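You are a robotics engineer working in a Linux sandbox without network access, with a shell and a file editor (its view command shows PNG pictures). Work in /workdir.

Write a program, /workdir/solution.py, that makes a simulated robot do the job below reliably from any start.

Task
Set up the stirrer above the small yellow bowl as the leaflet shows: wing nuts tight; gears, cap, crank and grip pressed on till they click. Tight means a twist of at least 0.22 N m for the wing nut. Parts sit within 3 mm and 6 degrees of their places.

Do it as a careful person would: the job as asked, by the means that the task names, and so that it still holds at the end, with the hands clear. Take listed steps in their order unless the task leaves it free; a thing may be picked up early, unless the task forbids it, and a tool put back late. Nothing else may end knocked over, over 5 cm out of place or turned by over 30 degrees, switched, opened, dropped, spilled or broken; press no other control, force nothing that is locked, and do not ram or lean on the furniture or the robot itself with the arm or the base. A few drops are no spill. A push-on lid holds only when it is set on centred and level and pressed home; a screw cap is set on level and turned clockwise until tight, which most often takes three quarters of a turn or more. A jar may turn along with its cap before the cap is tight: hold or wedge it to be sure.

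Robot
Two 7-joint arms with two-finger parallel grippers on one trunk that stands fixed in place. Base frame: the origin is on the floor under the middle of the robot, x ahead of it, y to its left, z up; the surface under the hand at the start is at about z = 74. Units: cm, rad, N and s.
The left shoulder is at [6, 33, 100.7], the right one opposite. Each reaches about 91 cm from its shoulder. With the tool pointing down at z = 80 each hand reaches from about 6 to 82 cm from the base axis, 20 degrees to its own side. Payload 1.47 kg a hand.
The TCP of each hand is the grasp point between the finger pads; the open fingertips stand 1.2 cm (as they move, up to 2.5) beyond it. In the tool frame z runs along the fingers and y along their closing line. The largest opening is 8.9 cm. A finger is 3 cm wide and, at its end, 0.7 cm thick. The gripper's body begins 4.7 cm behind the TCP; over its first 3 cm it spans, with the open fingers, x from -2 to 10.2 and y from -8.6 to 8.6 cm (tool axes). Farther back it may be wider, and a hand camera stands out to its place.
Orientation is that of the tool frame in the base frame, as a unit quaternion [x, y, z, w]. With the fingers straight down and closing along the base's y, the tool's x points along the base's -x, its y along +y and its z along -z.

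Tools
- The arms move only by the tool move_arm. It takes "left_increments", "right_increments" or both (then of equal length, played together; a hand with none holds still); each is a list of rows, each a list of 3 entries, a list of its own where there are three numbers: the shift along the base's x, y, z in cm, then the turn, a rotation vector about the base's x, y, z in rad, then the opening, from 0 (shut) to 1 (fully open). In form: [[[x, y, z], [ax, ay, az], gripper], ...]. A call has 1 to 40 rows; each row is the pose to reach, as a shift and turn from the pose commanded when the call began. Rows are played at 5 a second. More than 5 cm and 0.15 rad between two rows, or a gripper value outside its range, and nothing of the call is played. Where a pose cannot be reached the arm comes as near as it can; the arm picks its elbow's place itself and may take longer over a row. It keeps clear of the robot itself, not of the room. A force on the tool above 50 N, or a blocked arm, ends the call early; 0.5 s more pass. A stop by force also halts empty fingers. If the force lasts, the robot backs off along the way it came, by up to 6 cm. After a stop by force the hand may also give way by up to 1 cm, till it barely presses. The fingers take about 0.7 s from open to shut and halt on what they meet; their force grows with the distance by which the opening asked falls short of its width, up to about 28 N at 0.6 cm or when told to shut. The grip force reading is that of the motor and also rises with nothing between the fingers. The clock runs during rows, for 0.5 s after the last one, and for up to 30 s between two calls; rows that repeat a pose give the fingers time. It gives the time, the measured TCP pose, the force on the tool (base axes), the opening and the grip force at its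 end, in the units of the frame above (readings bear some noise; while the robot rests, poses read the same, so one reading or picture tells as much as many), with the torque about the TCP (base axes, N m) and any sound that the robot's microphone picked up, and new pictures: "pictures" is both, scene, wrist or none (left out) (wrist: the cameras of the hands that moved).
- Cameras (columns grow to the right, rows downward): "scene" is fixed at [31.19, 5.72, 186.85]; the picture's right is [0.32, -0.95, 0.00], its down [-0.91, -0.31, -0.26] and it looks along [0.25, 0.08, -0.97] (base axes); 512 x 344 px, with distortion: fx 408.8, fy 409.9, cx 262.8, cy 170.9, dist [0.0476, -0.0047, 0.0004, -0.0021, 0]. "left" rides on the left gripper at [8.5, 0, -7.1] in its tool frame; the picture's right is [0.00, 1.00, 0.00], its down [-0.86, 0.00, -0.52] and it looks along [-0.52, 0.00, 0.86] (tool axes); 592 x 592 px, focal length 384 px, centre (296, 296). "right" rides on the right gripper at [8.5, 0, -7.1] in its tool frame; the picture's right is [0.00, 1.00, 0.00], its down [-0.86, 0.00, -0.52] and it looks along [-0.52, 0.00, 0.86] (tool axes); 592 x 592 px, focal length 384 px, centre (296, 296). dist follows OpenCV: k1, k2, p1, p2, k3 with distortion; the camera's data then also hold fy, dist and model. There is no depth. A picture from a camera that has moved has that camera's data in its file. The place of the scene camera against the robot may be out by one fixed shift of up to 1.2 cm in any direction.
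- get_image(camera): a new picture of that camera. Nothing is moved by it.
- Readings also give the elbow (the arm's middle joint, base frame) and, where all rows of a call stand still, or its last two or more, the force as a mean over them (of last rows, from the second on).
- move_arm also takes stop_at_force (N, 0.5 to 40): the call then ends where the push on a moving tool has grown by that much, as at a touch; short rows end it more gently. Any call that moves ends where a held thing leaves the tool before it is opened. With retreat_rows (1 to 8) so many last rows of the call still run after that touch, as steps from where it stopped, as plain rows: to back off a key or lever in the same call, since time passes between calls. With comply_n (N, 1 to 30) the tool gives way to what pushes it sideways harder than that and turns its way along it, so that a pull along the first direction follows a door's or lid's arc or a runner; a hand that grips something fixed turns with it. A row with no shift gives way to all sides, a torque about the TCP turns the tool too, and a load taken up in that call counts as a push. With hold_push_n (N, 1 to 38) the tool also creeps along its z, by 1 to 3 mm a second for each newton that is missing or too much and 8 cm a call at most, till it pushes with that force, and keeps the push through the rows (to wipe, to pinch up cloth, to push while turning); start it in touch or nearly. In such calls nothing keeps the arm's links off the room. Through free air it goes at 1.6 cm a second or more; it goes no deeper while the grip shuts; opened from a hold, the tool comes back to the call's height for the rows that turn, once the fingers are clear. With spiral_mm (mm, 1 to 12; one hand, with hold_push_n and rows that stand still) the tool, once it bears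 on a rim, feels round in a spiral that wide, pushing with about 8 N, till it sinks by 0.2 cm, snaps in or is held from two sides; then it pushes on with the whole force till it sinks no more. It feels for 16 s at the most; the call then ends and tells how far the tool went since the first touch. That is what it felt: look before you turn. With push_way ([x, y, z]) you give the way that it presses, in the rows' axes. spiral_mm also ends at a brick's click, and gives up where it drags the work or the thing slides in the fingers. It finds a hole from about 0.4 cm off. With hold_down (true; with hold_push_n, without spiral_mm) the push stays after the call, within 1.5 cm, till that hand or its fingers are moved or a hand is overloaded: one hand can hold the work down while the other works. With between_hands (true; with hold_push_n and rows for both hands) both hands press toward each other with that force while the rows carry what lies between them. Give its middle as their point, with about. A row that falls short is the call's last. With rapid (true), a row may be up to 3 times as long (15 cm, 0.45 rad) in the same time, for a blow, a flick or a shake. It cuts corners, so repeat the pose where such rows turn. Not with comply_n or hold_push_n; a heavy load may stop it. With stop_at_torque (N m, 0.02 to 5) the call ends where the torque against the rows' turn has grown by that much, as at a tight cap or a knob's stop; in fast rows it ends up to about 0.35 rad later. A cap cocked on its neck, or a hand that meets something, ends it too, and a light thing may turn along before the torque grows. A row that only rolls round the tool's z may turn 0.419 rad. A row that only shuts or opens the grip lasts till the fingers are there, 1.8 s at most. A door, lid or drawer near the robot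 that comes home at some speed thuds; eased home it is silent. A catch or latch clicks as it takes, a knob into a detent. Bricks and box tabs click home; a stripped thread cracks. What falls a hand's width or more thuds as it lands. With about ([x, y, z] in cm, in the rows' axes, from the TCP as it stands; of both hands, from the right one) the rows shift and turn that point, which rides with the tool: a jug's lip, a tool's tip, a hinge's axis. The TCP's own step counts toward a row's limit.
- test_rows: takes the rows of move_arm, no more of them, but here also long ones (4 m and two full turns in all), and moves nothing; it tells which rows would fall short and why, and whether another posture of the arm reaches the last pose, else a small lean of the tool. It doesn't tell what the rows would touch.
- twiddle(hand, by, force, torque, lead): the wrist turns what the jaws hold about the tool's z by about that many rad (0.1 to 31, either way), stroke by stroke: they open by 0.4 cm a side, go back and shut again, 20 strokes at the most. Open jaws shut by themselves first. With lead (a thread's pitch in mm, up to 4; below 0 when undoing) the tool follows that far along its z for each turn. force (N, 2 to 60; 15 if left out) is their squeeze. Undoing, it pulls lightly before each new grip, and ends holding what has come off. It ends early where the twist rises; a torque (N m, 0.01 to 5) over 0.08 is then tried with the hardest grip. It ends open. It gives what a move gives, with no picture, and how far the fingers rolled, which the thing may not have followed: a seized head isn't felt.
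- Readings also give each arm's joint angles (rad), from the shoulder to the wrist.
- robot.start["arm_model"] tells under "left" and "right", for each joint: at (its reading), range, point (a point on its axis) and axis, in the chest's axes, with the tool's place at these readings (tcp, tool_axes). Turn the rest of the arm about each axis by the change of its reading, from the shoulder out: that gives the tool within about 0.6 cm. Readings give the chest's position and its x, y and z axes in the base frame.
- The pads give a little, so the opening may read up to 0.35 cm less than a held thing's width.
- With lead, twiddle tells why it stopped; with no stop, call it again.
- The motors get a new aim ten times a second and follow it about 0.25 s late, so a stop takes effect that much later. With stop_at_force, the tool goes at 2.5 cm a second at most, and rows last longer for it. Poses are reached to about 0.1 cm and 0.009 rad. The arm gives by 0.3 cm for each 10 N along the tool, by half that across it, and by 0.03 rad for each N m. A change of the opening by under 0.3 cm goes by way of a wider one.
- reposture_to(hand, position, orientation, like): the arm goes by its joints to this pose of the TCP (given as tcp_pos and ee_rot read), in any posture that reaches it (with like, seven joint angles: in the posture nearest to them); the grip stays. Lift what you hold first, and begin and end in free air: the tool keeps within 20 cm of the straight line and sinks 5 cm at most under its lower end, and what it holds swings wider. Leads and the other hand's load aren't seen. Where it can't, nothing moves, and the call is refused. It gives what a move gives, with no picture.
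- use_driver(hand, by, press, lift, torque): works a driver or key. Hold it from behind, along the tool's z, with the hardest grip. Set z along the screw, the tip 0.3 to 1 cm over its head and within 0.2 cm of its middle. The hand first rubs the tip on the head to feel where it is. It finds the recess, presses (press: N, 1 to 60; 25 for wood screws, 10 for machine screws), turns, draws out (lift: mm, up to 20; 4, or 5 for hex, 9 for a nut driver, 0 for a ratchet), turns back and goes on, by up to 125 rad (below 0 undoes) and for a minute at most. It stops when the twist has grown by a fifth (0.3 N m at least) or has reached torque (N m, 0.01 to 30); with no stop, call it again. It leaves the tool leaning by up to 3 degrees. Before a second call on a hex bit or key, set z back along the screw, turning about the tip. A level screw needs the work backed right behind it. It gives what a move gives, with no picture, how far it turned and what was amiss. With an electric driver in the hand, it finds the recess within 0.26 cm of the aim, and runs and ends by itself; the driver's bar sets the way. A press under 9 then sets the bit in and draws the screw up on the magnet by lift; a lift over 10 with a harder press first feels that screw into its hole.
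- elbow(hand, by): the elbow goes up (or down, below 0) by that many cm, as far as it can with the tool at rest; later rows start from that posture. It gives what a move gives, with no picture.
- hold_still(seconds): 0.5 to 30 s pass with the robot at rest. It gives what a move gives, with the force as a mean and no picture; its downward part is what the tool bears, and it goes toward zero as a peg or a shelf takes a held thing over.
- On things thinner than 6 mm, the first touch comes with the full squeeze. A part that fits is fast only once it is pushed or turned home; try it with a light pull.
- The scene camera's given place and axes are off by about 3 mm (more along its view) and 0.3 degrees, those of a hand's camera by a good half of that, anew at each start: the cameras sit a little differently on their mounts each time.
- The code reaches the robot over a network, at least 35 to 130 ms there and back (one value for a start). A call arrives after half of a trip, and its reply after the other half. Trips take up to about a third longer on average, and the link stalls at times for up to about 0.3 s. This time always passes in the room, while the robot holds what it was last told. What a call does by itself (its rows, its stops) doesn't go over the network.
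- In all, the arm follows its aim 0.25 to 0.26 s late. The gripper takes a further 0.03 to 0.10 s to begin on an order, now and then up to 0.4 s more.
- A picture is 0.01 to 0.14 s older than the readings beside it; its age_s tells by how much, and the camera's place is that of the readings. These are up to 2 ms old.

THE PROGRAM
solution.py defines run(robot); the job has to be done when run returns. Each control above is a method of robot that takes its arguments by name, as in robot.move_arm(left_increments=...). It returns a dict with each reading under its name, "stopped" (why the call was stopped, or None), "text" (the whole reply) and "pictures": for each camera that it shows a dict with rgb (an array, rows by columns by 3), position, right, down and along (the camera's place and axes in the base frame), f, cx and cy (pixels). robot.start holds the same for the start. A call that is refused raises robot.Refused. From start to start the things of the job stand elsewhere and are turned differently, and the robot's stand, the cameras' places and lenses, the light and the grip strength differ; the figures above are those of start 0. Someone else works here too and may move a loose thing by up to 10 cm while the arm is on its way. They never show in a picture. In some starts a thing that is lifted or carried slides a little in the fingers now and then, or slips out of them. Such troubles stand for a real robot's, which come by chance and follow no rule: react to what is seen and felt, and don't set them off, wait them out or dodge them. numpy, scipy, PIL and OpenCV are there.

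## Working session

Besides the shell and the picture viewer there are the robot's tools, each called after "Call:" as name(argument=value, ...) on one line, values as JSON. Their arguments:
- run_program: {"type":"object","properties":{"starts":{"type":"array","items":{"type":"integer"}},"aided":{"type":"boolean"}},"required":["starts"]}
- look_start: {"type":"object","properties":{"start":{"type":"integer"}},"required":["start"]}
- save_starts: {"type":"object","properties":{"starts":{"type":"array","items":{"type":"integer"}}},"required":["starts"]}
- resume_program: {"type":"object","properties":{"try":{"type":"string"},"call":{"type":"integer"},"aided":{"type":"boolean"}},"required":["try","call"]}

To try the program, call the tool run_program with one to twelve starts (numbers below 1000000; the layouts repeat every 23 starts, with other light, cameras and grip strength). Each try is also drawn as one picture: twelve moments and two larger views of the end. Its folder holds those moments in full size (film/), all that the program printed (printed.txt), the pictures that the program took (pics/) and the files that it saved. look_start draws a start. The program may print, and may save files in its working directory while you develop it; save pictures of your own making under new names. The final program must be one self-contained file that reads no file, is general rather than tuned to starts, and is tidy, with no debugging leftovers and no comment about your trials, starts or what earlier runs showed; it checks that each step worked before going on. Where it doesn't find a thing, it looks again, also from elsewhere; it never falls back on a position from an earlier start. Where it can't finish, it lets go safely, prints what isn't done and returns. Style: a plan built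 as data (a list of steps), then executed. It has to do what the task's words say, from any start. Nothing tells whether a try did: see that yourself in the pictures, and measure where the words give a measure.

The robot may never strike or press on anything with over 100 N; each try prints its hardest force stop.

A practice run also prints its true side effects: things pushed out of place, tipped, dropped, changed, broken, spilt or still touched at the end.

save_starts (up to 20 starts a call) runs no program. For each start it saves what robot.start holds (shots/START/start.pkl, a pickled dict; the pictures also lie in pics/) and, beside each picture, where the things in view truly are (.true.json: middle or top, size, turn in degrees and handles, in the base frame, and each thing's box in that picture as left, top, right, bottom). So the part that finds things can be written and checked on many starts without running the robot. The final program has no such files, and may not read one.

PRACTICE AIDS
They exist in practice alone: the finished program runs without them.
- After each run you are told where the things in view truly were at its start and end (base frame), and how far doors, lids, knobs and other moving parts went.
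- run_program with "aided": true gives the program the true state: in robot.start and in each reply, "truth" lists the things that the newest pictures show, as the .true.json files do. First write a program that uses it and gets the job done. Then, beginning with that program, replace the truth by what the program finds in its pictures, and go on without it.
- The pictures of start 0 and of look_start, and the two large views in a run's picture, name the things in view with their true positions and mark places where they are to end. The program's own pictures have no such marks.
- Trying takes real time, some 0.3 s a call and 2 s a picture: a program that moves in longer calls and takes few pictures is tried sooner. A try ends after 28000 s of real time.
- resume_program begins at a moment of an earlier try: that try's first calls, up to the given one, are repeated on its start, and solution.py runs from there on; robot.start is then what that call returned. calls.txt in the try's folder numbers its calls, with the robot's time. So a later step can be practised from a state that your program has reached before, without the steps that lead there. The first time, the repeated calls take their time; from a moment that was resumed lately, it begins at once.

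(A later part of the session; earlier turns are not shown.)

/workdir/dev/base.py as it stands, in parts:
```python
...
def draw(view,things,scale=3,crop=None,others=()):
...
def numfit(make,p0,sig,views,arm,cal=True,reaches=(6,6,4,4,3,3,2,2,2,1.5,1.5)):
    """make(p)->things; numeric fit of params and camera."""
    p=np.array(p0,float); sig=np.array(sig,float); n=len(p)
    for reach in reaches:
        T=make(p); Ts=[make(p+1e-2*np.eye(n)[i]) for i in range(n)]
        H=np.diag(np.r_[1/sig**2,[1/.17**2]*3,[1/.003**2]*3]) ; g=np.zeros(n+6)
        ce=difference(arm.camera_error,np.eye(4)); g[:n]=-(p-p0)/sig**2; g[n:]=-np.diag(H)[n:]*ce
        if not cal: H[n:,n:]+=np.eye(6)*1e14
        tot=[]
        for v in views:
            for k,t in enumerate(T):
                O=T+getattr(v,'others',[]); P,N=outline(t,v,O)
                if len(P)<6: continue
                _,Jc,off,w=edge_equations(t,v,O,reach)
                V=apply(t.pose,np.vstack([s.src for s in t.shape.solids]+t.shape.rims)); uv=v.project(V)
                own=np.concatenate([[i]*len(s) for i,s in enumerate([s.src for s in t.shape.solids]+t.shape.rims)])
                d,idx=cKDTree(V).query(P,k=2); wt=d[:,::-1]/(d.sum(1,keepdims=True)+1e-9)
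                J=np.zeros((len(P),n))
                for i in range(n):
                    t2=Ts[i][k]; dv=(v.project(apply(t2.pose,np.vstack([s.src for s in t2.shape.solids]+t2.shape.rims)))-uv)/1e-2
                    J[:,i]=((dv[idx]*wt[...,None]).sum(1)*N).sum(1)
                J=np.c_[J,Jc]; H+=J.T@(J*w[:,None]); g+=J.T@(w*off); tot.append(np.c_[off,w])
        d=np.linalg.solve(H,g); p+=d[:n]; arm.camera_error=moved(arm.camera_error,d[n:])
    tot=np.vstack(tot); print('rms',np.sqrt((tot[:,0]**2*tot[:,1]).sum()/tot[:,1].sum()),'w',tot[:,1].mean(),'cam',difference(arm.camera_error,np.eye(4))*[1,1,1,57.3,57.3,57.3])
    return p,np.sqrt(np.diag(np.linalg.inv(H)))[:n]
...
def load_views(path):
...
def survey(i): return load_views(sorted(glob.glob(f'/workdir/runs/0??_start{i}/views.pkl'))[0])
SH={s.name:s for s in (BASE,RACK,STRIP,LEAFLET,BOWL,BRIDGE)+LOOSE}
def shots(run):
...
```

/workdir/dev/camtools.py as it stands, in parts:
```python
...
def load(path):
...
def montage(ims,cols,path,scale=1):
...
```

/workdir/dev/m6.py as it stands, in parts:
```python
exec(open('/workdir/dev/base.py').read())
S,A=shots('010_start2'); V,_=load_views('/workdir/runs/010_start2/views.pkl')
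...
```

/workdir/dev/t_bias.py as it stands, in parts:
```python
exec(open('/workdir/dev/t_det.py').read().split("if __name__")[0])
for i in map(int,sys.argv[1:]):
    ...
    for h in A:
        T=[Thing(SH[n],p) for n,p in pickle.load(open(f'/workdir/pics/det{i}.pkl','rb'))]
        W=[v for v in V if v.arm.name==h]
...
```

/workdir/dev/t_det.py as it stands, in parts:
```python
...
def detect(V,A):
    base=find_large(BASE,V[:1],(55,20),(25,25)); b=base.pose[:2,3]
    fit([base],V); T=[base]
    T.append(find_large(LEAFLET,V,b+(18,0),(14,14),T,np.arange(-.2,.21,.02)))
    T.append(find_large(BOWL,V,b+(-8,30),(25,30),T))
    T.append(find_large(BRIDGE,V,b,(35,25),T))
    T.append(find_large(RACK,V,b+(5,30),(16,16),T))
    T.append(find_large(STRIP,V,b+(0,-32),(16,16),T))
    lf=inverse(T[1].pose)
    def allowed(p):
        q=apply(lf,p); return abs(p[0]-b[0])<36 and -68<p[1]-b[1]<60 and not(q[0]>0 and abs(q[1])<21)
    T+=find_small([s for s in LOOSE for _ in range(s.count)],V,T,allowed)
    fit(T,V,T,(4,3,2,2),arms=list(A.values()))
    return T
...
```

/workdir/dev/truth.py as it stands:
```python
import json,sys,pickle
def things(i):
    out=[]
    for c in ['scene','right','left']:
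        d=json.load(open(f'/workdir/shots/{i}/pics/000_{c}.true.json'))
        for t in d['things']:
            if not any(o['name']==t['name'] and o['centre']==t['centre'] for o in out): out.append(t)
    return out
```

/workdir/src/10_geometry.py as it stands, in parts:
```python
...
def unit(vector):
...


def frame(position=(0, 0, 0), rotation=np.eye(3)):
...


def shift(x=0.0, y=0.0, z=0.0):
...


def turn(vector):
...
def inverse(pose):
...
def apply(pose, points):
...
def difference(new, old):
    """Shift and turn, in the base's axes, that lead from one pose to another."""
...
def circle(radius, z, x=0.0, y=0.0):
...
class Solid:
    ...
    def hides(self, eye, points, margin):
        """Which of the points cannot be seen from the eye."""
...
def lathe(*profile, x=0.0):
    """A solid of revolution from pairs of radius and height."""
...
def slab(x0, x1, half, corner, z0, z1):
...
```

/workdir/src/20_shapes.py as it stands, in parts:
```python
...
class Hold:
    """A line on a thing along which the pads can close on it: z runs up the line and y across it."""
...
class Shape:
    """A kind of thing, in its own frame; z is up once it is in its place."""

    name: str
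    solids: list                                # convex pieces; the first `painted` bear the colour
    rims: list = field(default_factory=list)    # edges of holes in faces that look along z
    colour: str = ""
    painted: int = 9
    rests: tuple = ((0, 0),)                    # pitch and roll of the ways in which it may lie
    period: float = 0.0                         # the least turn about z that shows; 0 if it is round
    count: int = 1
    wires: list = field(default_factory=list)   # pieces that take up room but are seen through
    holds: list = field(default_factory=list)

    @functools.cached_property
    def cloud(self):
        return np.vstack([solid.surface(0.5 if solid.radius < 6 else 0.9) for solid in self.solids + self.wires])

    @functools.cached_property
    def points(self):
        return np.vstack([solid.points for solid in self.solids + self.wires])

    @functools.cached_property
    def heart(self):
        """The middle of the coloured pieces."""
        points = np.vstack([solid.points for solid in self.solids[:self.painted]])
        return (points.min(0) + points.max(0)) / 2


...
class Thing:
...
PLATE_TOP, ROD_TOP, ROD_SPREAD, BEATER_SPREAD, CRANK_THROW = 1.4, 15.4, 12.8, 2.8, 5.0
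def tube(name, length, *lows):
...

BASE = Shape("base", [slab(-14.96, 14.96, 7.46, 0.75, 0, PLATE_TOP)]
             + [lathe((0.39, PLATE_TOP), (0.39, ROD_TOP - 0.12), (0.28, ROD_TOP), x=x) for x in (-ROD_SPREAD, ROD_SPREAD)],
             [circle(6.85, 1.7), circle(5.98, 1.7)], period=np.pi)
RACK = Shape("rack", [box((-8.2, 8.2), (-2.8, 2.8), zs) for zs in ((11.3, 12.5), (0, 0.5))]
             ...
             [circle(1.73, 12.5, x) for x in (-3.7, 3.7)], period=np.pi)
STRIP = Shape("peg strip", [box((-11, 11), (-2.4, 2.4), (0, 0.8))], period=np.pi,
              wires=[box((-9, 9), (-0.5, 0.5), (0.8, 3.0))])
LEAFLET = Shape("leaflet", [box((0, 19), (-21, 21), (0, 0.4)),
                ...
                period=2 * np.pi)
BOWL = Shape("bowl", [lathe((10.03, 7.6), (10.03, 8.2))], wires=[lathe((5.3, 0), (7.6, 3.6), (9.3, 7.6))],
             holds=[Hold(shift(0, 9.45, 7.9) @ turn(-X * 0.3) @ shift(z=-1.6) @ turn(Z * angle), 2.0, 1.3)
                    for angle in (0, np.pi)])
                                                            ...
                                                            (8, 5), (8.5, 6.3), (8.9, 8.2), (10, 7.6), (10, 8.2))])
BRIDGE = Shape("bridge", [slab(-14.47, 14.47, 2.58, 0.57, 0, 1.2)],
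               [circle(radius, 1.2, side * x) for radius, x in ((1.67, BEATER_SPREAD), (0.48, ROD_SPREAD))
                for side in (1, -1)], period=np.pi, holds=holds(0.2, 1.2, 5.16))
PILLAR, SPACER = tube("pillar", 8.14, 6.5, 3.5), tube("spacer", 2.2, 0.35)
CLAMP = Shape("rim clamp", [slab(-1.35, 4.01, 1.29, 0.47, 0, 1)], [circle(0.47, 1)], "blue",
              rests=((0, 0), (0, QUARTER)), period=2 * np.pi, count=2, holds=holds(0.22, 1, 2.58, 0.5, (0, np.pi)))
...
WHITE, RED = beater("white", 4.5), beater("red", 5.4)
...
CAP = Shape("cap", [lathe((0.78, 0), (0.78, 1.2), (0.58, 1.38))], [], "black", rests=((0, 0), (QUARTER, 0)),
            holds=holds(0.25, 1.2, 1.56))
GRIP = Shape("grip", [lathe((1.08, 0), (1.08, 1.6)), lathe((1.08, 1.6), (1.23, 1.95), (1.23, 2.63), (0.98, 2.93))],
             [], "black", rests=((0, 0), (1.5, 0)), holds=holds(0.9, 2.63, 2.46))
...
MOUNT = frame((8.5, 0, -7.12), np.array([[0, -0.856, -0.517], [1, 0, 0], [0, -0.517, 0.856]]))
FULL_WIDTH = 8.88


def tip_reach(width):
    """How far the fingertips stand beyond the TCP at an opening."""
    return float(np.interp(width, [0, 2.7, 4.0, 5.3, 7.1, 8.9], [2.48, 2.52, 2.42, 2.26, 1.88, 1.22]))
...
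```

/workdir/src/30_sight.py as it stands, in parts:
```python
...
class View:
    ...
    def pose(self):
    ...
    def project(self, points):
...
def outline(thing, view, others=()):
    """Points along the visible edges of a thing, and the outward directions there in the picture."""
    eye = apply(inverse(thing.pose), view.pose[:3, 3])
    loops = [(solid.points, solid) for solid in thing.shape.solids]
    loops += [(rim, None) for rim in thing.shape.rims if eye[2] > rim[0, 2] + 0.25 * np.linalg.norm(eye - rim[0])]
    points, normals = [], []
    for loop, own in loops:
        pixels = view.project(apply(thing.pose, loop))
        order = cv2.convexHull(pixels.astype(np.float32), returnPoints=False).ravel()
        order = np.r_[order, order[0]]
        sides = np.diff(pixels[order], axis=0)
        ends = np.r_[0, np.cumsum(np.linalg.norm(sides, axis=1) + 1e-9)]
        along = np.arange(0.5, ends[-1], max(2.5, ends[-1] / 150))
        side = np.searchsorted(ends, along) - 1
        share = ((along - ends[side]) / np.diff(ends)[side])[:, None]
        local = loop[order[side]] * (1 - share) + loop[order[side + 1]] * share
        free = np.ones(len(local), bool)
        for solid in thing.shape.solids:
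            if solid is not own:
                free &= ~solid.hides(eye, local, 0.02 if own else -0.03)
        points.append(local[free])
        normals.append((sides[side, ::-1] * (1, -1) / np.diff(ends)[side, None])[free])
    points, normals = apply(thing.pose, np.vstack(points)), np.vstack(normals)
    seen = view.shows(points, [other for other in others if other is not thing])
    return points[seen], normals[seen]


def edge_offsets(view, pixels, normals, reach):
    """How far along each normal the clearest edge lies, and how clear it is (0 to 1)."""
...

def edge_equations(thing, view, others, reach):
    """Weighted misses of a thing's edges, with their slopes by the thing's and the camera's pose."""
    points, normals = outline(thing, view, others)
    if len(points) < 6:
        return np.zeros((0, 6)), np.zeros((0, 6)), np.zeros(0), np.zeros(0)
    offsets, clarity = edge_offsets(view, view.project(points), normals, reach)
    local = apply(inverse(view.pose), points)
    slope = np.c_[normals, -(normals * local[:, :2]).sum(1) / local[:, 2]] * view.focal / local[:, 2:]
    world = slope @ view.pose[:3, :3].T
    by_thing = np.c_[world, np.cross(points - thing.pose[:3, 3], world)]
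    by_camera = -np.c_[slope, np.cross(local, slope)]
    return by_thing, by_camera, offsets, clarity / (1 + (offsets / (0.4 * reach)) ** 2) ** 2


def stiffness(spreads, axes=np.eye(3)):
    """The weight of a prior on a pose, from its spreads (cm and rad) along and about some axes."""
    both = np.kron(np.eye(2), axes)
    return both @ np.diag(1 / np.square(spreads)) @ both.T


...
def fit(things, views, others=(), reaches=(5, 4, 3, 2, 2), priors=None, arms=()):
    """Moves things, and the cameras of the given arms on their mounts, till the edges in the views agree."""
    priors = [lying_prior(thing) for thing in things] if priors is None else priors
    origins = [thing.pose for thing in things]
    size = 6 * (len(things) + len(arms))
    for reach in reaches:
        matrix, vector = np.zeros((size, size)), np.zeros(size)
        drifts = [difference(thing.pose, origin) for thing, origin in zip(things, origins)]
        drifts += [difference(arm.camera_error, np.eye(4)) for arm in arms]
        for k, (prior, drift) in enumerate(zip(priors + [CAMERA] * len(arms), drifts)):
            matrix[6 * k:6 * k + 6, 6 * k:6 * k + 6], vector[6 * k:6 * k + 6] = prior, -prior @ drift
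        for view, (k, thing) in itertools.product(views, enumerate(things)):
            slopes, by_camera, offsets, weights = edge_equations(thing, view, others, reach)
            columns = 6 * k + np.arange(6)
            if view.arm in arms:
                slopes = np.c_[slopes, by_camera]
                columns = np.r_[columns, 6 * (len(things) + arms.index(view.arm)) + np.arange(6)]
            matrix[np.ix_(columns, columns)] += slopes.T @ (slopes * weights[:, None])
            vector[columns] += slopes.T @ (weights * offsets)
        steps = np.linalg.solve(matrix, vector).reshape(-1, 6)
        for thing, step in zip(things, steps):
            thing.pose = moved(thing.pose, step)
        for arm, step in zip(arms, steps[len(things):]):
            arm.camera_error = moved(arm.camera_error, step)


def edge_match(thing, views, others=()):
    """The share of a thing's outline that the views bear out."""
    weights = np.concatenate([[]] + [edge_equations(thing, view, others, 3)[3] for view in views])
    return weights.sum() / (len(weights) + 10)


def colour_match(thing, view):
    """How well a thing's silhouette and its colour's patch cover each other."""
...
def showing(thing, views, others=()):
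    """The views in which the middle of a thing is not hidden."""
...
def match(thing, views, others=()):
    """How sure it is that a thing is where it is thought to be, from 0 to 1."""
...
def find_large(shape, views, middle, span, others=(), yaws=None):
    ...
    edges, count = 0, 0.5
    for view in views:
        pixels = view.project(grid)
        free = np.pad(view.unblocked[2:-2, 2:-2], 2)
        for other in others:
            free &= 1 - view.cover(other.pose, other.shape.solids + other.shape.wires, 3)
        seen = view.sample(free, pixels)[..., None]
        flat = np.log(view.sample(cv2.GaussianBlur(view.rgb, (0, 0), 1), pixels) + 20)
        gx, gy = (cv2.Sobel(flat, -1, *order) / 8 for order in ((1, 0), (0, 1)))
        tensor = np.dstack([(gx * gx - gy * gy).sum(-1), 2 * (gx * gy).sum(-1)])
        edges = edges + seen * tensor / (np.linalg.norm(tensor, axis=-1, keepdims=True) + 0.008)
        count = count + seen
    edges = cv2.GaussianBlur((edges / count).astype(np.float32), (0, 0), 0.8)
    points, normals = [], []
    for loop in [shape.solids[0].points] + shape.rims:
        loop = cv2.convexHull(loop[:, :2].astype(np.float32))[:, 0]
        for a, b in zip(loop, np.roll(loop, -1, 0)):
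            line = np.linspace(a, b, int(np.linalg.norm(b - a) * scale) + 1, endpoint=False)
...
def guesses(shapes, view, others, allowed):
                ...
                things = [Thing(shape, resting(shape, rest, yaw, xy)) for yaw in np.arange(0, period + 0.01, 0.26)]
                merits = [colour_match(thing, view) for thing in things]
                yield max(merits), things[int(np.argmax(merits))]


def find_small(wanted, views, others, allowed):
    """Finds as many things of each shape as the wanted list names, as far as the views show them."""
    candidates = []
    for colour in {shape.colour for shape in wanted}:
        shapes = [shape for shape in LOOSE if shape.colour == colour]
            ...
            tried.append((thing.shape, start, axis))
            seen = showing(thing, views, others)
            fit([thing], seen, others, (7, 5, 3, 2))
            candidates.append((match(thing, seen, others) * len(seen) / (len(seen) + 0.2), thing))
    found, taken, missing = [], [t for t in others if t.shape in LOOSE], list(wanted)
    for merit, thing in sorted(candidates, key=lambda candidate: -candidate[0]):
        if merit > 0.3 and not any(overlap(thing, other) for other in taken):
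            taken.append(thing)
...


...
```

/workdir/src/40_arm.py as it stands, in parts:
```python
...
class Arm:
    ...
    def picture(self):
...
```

View /workdir/pics/a.png

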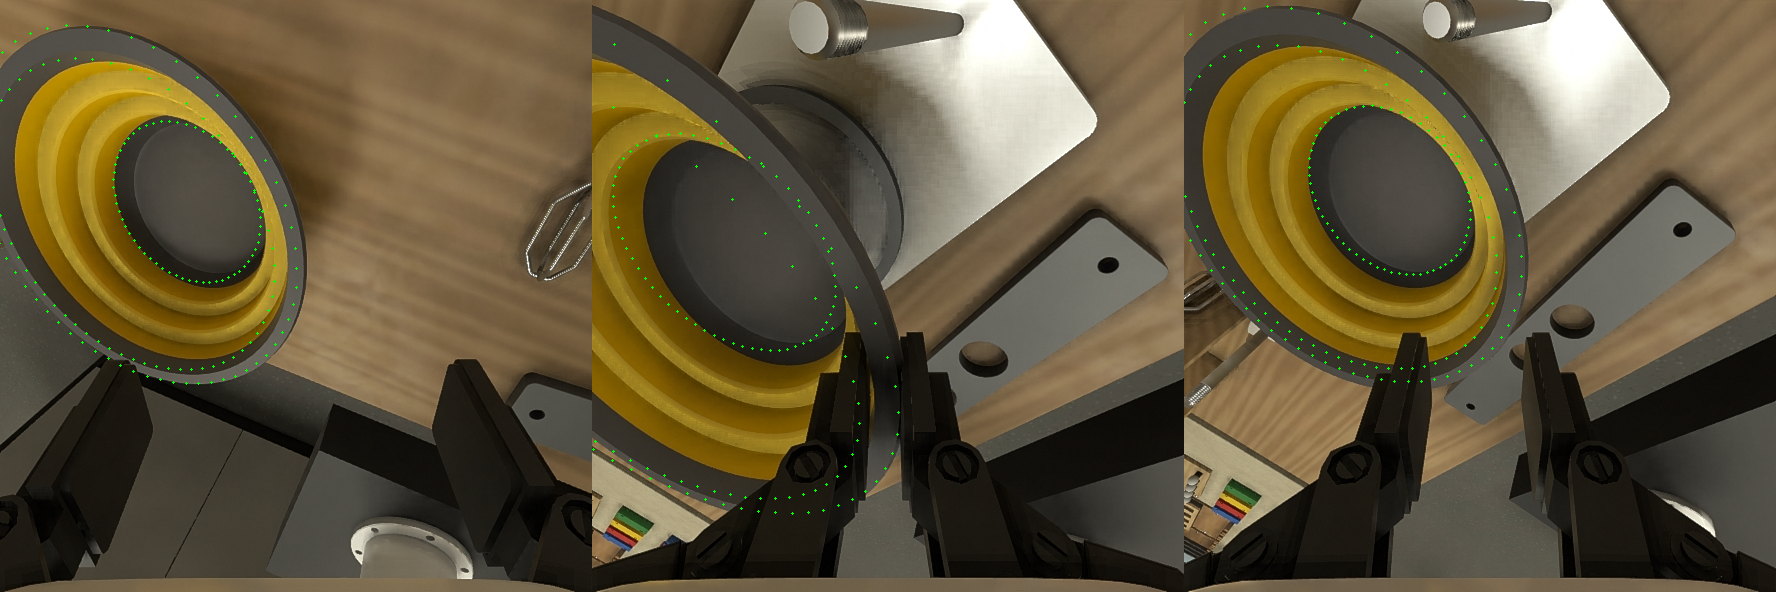

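```bash
cd /workdir; python - <<'E'
p='src/30_sight.py'; s=open(p).read()
s=s.replace('''        for solid in thing.shape.solids:
            if solid is not own:
                free &= ~solid.hides(eye, local, 0.02 if own else -0.03)
''','''        if thing.shape.mouth is not None and not own:
            radius, _, height = thing.shape.mouth[0]
            crossing = local + (eye - local) * (height - local[:, 2:]) / (eye[2] - local[:, 2:])
            free = np.linalg.norm(crossing[:, :2], axis=1) < radius
        else:
            for solid in thing.shape.solids:
                if solid is not own:
                    free &= ~solid.hides(eye, local, 0.02 if own else -0.03)
''')
s=s.replace('''    for loop in [shape.solids[0].points] + shape.rims:
''','''    for loop in [shape.solids[0].points] + [rim for rim in shape.rims if abs(rim[0, 2] - top) < 0.6]:
''')
old=s[s.index('def edge_equations'):s.index('def stiffness')]
new='''def finger_outline(view):
    """Points along the straight edges of the wide open fingers, and their normals in the picture."""
    points, normals = [], []
    for edge, side in itertools.product(FINGER_EDGES, (1, -1)):
        ends = apply(view.tool, edge * (1, side, 1))
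        line = np.linspace(*ends, 3 + int(2 * np.linalg.norm(edge[1] - edge[0])))
        points.append(line)
        normals += [unit(np.diff(view.project(ends), axis=0)[0])[::-1] * (1, -1)] * len(line)
    return np.vstack(points), np.array(normals)


def edge_equations(points, normals, view, reach):
    """How far edges are missed, the weights of that, and its slopes by a point's place and the camera's pose."""
    if len(points) < 6:
        return np.zeros(0), np.zeros(0), np.zeros((0, 3)), np.zeros((0, 6))
    offsets, clarity = edge_offsets(view, view.project(points), normals, reach)
    local = apply(inverse(view.pose), points)
    slope = np.c_[normals, -(normals * local[:, :2]).sum(1) / local[:, 2]] * view.focal / local[:, 2:]
    weights = clarity / (1 + (offsets / (0.4 * reach)) ** 2) ** 2
    return offsets, weights, slope @ view.pose[:3, :3].T, -np.c_[slope, np.cross(local, slope)]


'''
s=s.replace(old,new)
old=s[s.index('def stiffness'):s.index('FLAT =')]
s=s.replace(old,'''def stiffness(spreads, axes=np.eye(3), lever=np.zeros(3)):
    """The weight of a prior on a pose, from its spreads (cm and rad) along and about axes through a point."""
    local = np.kron(np.eye(2), axes.T) @ np.block([[np.eye(3), np.cross(lever, np.eye(3))], [np.zeros((3, 3)), np.eye(3)]])
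    return local.T @ np.diag(1 / np.square(spreads)) @ local


''')
old=s[s.index('        for view, (k, thing) in itertools.product(views'):s.index('        steps = np.linalg.solve')]
s=s.replace(old,'''        for view in views:
            mount = 6 * (len(things) + arms.index(view.arm)) + np.arange(6) if view.arm in arms else None
            terms = []
            for k, thing in enumerate(things):
                points, normals = outline(thing, view, others)
                offsets, weights, by_place, by_camera = edge_equations(points, normals, view, reach)
                slopes = np.c_[by_place, np.cross(points[:len(offsets)] - thing.pose[:3, 3], by_place)]
                terms.append((6 * k + np.arange(6), slopes, offsets, weights) if mount is None else
                             (np.r_[6 * k + np.arange(6), mount], np.c_[slopes, by_camera], offsets, weights))
            if mount is not None and view.width > FULL_WIDTH - 0.1:
                offsets, weights, _, by_camera = edge_equations(*finger_outline(view), view, reach)
                terms.append((mount, by_camera, offsets, 0.5 * weights))
            for columns, slopes, offsets, weights in terms:
                matrix[np.ix_(columns, columns)] += slopes.T @ (slopes * weights[:, None])
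                vector[columns] += slopes.T @ (weights * offsets)
''')
s=s.replace('''[edge_equations(thing, view, others, 3)[3] for view in views]''','''[edge_equations(*outline(thing, view, others), view, 3)[1] for view in views]''')
open(p,'w').write(s)
p='src/20_shapes.py'; s=open(p).read()
s=s.replace('''    holds: list = field(default_factory=list)
''','''    holds: list = field(default_factory=list)
    mouth: np.ndarray = None                    # the opening through which its rims are seen, if it is hollow
''')
s=s.replace('''FULL_WIDTH = 8.88
''','''FULL_WIDTH = 8.88
FINGER_EDGES = np.array([[(1.11, 4.45, 1.09), (-1.09, 4.45, 1.08)], [(-1.51, 4.45, 0.62), (-1.51, 4.45, -2.39)],
                         [(1.59, 5.12, 0.7), (1.59, 5.12, -0.56)], [(1.49, 4.75, 1.04), (1.49, 5.14, 1.04)],
                         [(1.18, 5.52, -0.62), (1.18, 5.53, -2.69)]])
''')
s=s.replace("slab(-14.96, 14.96, 7.46, 0.75, 0, PLATE_TOP)","slab(-14.92, 14.92, 7.43, 0.75, 0, PLATE_TOP)").replace("circle(6.85, 1.7), circle(5.98, 1.7)","circle(6.85, 1.8), circle(5.98, 1.8)")
open(p,'w').write(s)
p='dev/base.py'; s=open(p).read()
s=s.replace("_,Jc,off,w=edge_equations(t,v,O,reach)","off,w,_,Jc=edge_equations(P,N,v,reach)")
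open(p,'w').write(s)
E
cat > dev/m7.py <<'E'
exec(open('/workdir/dev/base.py').read())
from truth import things as truth
for run in sys.argv[1:]:
    S,A=shots(run); V,B=load_views(f'/workdir/runs/{run}/views.pkl'); a=B['left']
    fit([],V,(),(16,12,8,5,3,2),arms=list(B.values())); print('fingers',difference(a.camera_error,np.eye(4)))
    T0=[Thing(SH[n],p) for n,p in S[0]['things']]
    fit(T0,V,T0,(5,4,3,2),arms=list(B.values())); print('bundle ',difference(a.camera_error,np.eye(4)),difference(B['right'].camera_error,np.eye(4)))
    W=[v for v in V if v.arm is a]+[S[0]['view']]
    for v in W: v.arm=a; v.others=[t for t in T0 if t.shape is not BOWL]
    def make(p):
        x,y,R,lo,r1,z1,r2,z2=p
        return [Thing(Shape('b',[lathe((R,lo),(R,8.2))],[circle(r1,z1),circle(r2,z2)],mouth=circle(8.7,8.2)),shift(x,y,74))]
    c=[t for t in truth(int(run.split('start')[1])) if 'bowl' in t['name']][0]['centre']
    p,e=numfit(make,[c[0],c[1],10.05,7.6,8.8,7.2,5.7,2.7],[.05,.05]+[.4]*6,W,a,cal=False,reaches=(8,6,5,4,3,3,2,2,2))
    print(run,c,p,'\n   +-',e)
montage([draw(v,make(p),2,None,v.others) for v in W[-3:]],3,'/workdir/pics/a.png',.5)
E
python dev/m7.py 010_start4 010_start3 > /tmp/a.txt & python dev/m7.py 010_start7 010_start2; wait; cat /tmp/a.txt
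```

```text
fingers [-0.169  0.019  0.045 -0.001 -0.002  0.002]
bundle  [-0.174  0.037  0.014 -0.    -0.001  0.002] [ 0.006 -0.056  0.141 -0.001 -0.     0.001]
rms 0.3278051859386489 w 0.6433614441667194 cam [-0.174  0.037  0.014 -0.015 -0.063  0.103]
010_start7 [39.9, 48.5, 78.1] [39.971 48.487  9.983  7.525  8.813  7.003  6.011  1.886] 
   +- [0.005 0.006 0.006 0.023 0.012 0.017 0.009 0.017]
fingers [ 0.093 -0.003 -0.163 -0.     0.002  0.002]
bundle  [ 0.114 -0.003 -0.163 -0.     0.     0.001] [ 0.048  0.045 -0.014  0.001 -0.001 -0.001]
rms 0.279766790946576 w 0.7029151930835844 cam [ 0.114 -0.003 -0.163 -0.018  0.004  0.086]
010_start2 [37.2, 61.1, 78.1] [37.261 61.057  9.968  7.982  8.817  6.94   6.046  1.792] 
   +- [0.006 0.005 0.006 0.033 0.009 0.015 0.009 0.019]
fingers [-0.035  0.148 -0.186 -0.002  0.001  0.001]
bundle  [-0.052  0.162 -0.192 -0.001  0.002  0.   ] [ 0.145  0.101  0.192  0.001 -0.     0.002]
rms 0.3094054455157973 w 0.6304339627324222 cam [-0.052  0.162 -0.192 -0.047  0.141  0.005]
010_start4 [35.1, 46.8, 78.1] [35.105 46.756  9.973  7.401  8.815  6.95   6.033  1.815] 
   +- [0.005 0.006 0.007 0.023 0.011 0.017 0.009 0.019]
fingers [-0.033  0.052  0.402 -0.001  0.     0.002]
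bundle  [-0.044  0.09   0.358  0.002  0.001  0.001] [-0.253 -0.058  0.191  0.001  0.     0.001]
rms 0.3961286868642735 w 0.5217930282843478 cam [-0.044  0.09   0.358  0.104  0.039  0.068]
010_start3 [41.2, 58.4, 78.1] [41.234 58.415  9.982  7.547  8.815  6.935  5.957  2.018] 
   +- [0.006 0.006 0.007 0.022 0.011 0.016 0.011 0.03 ]
```

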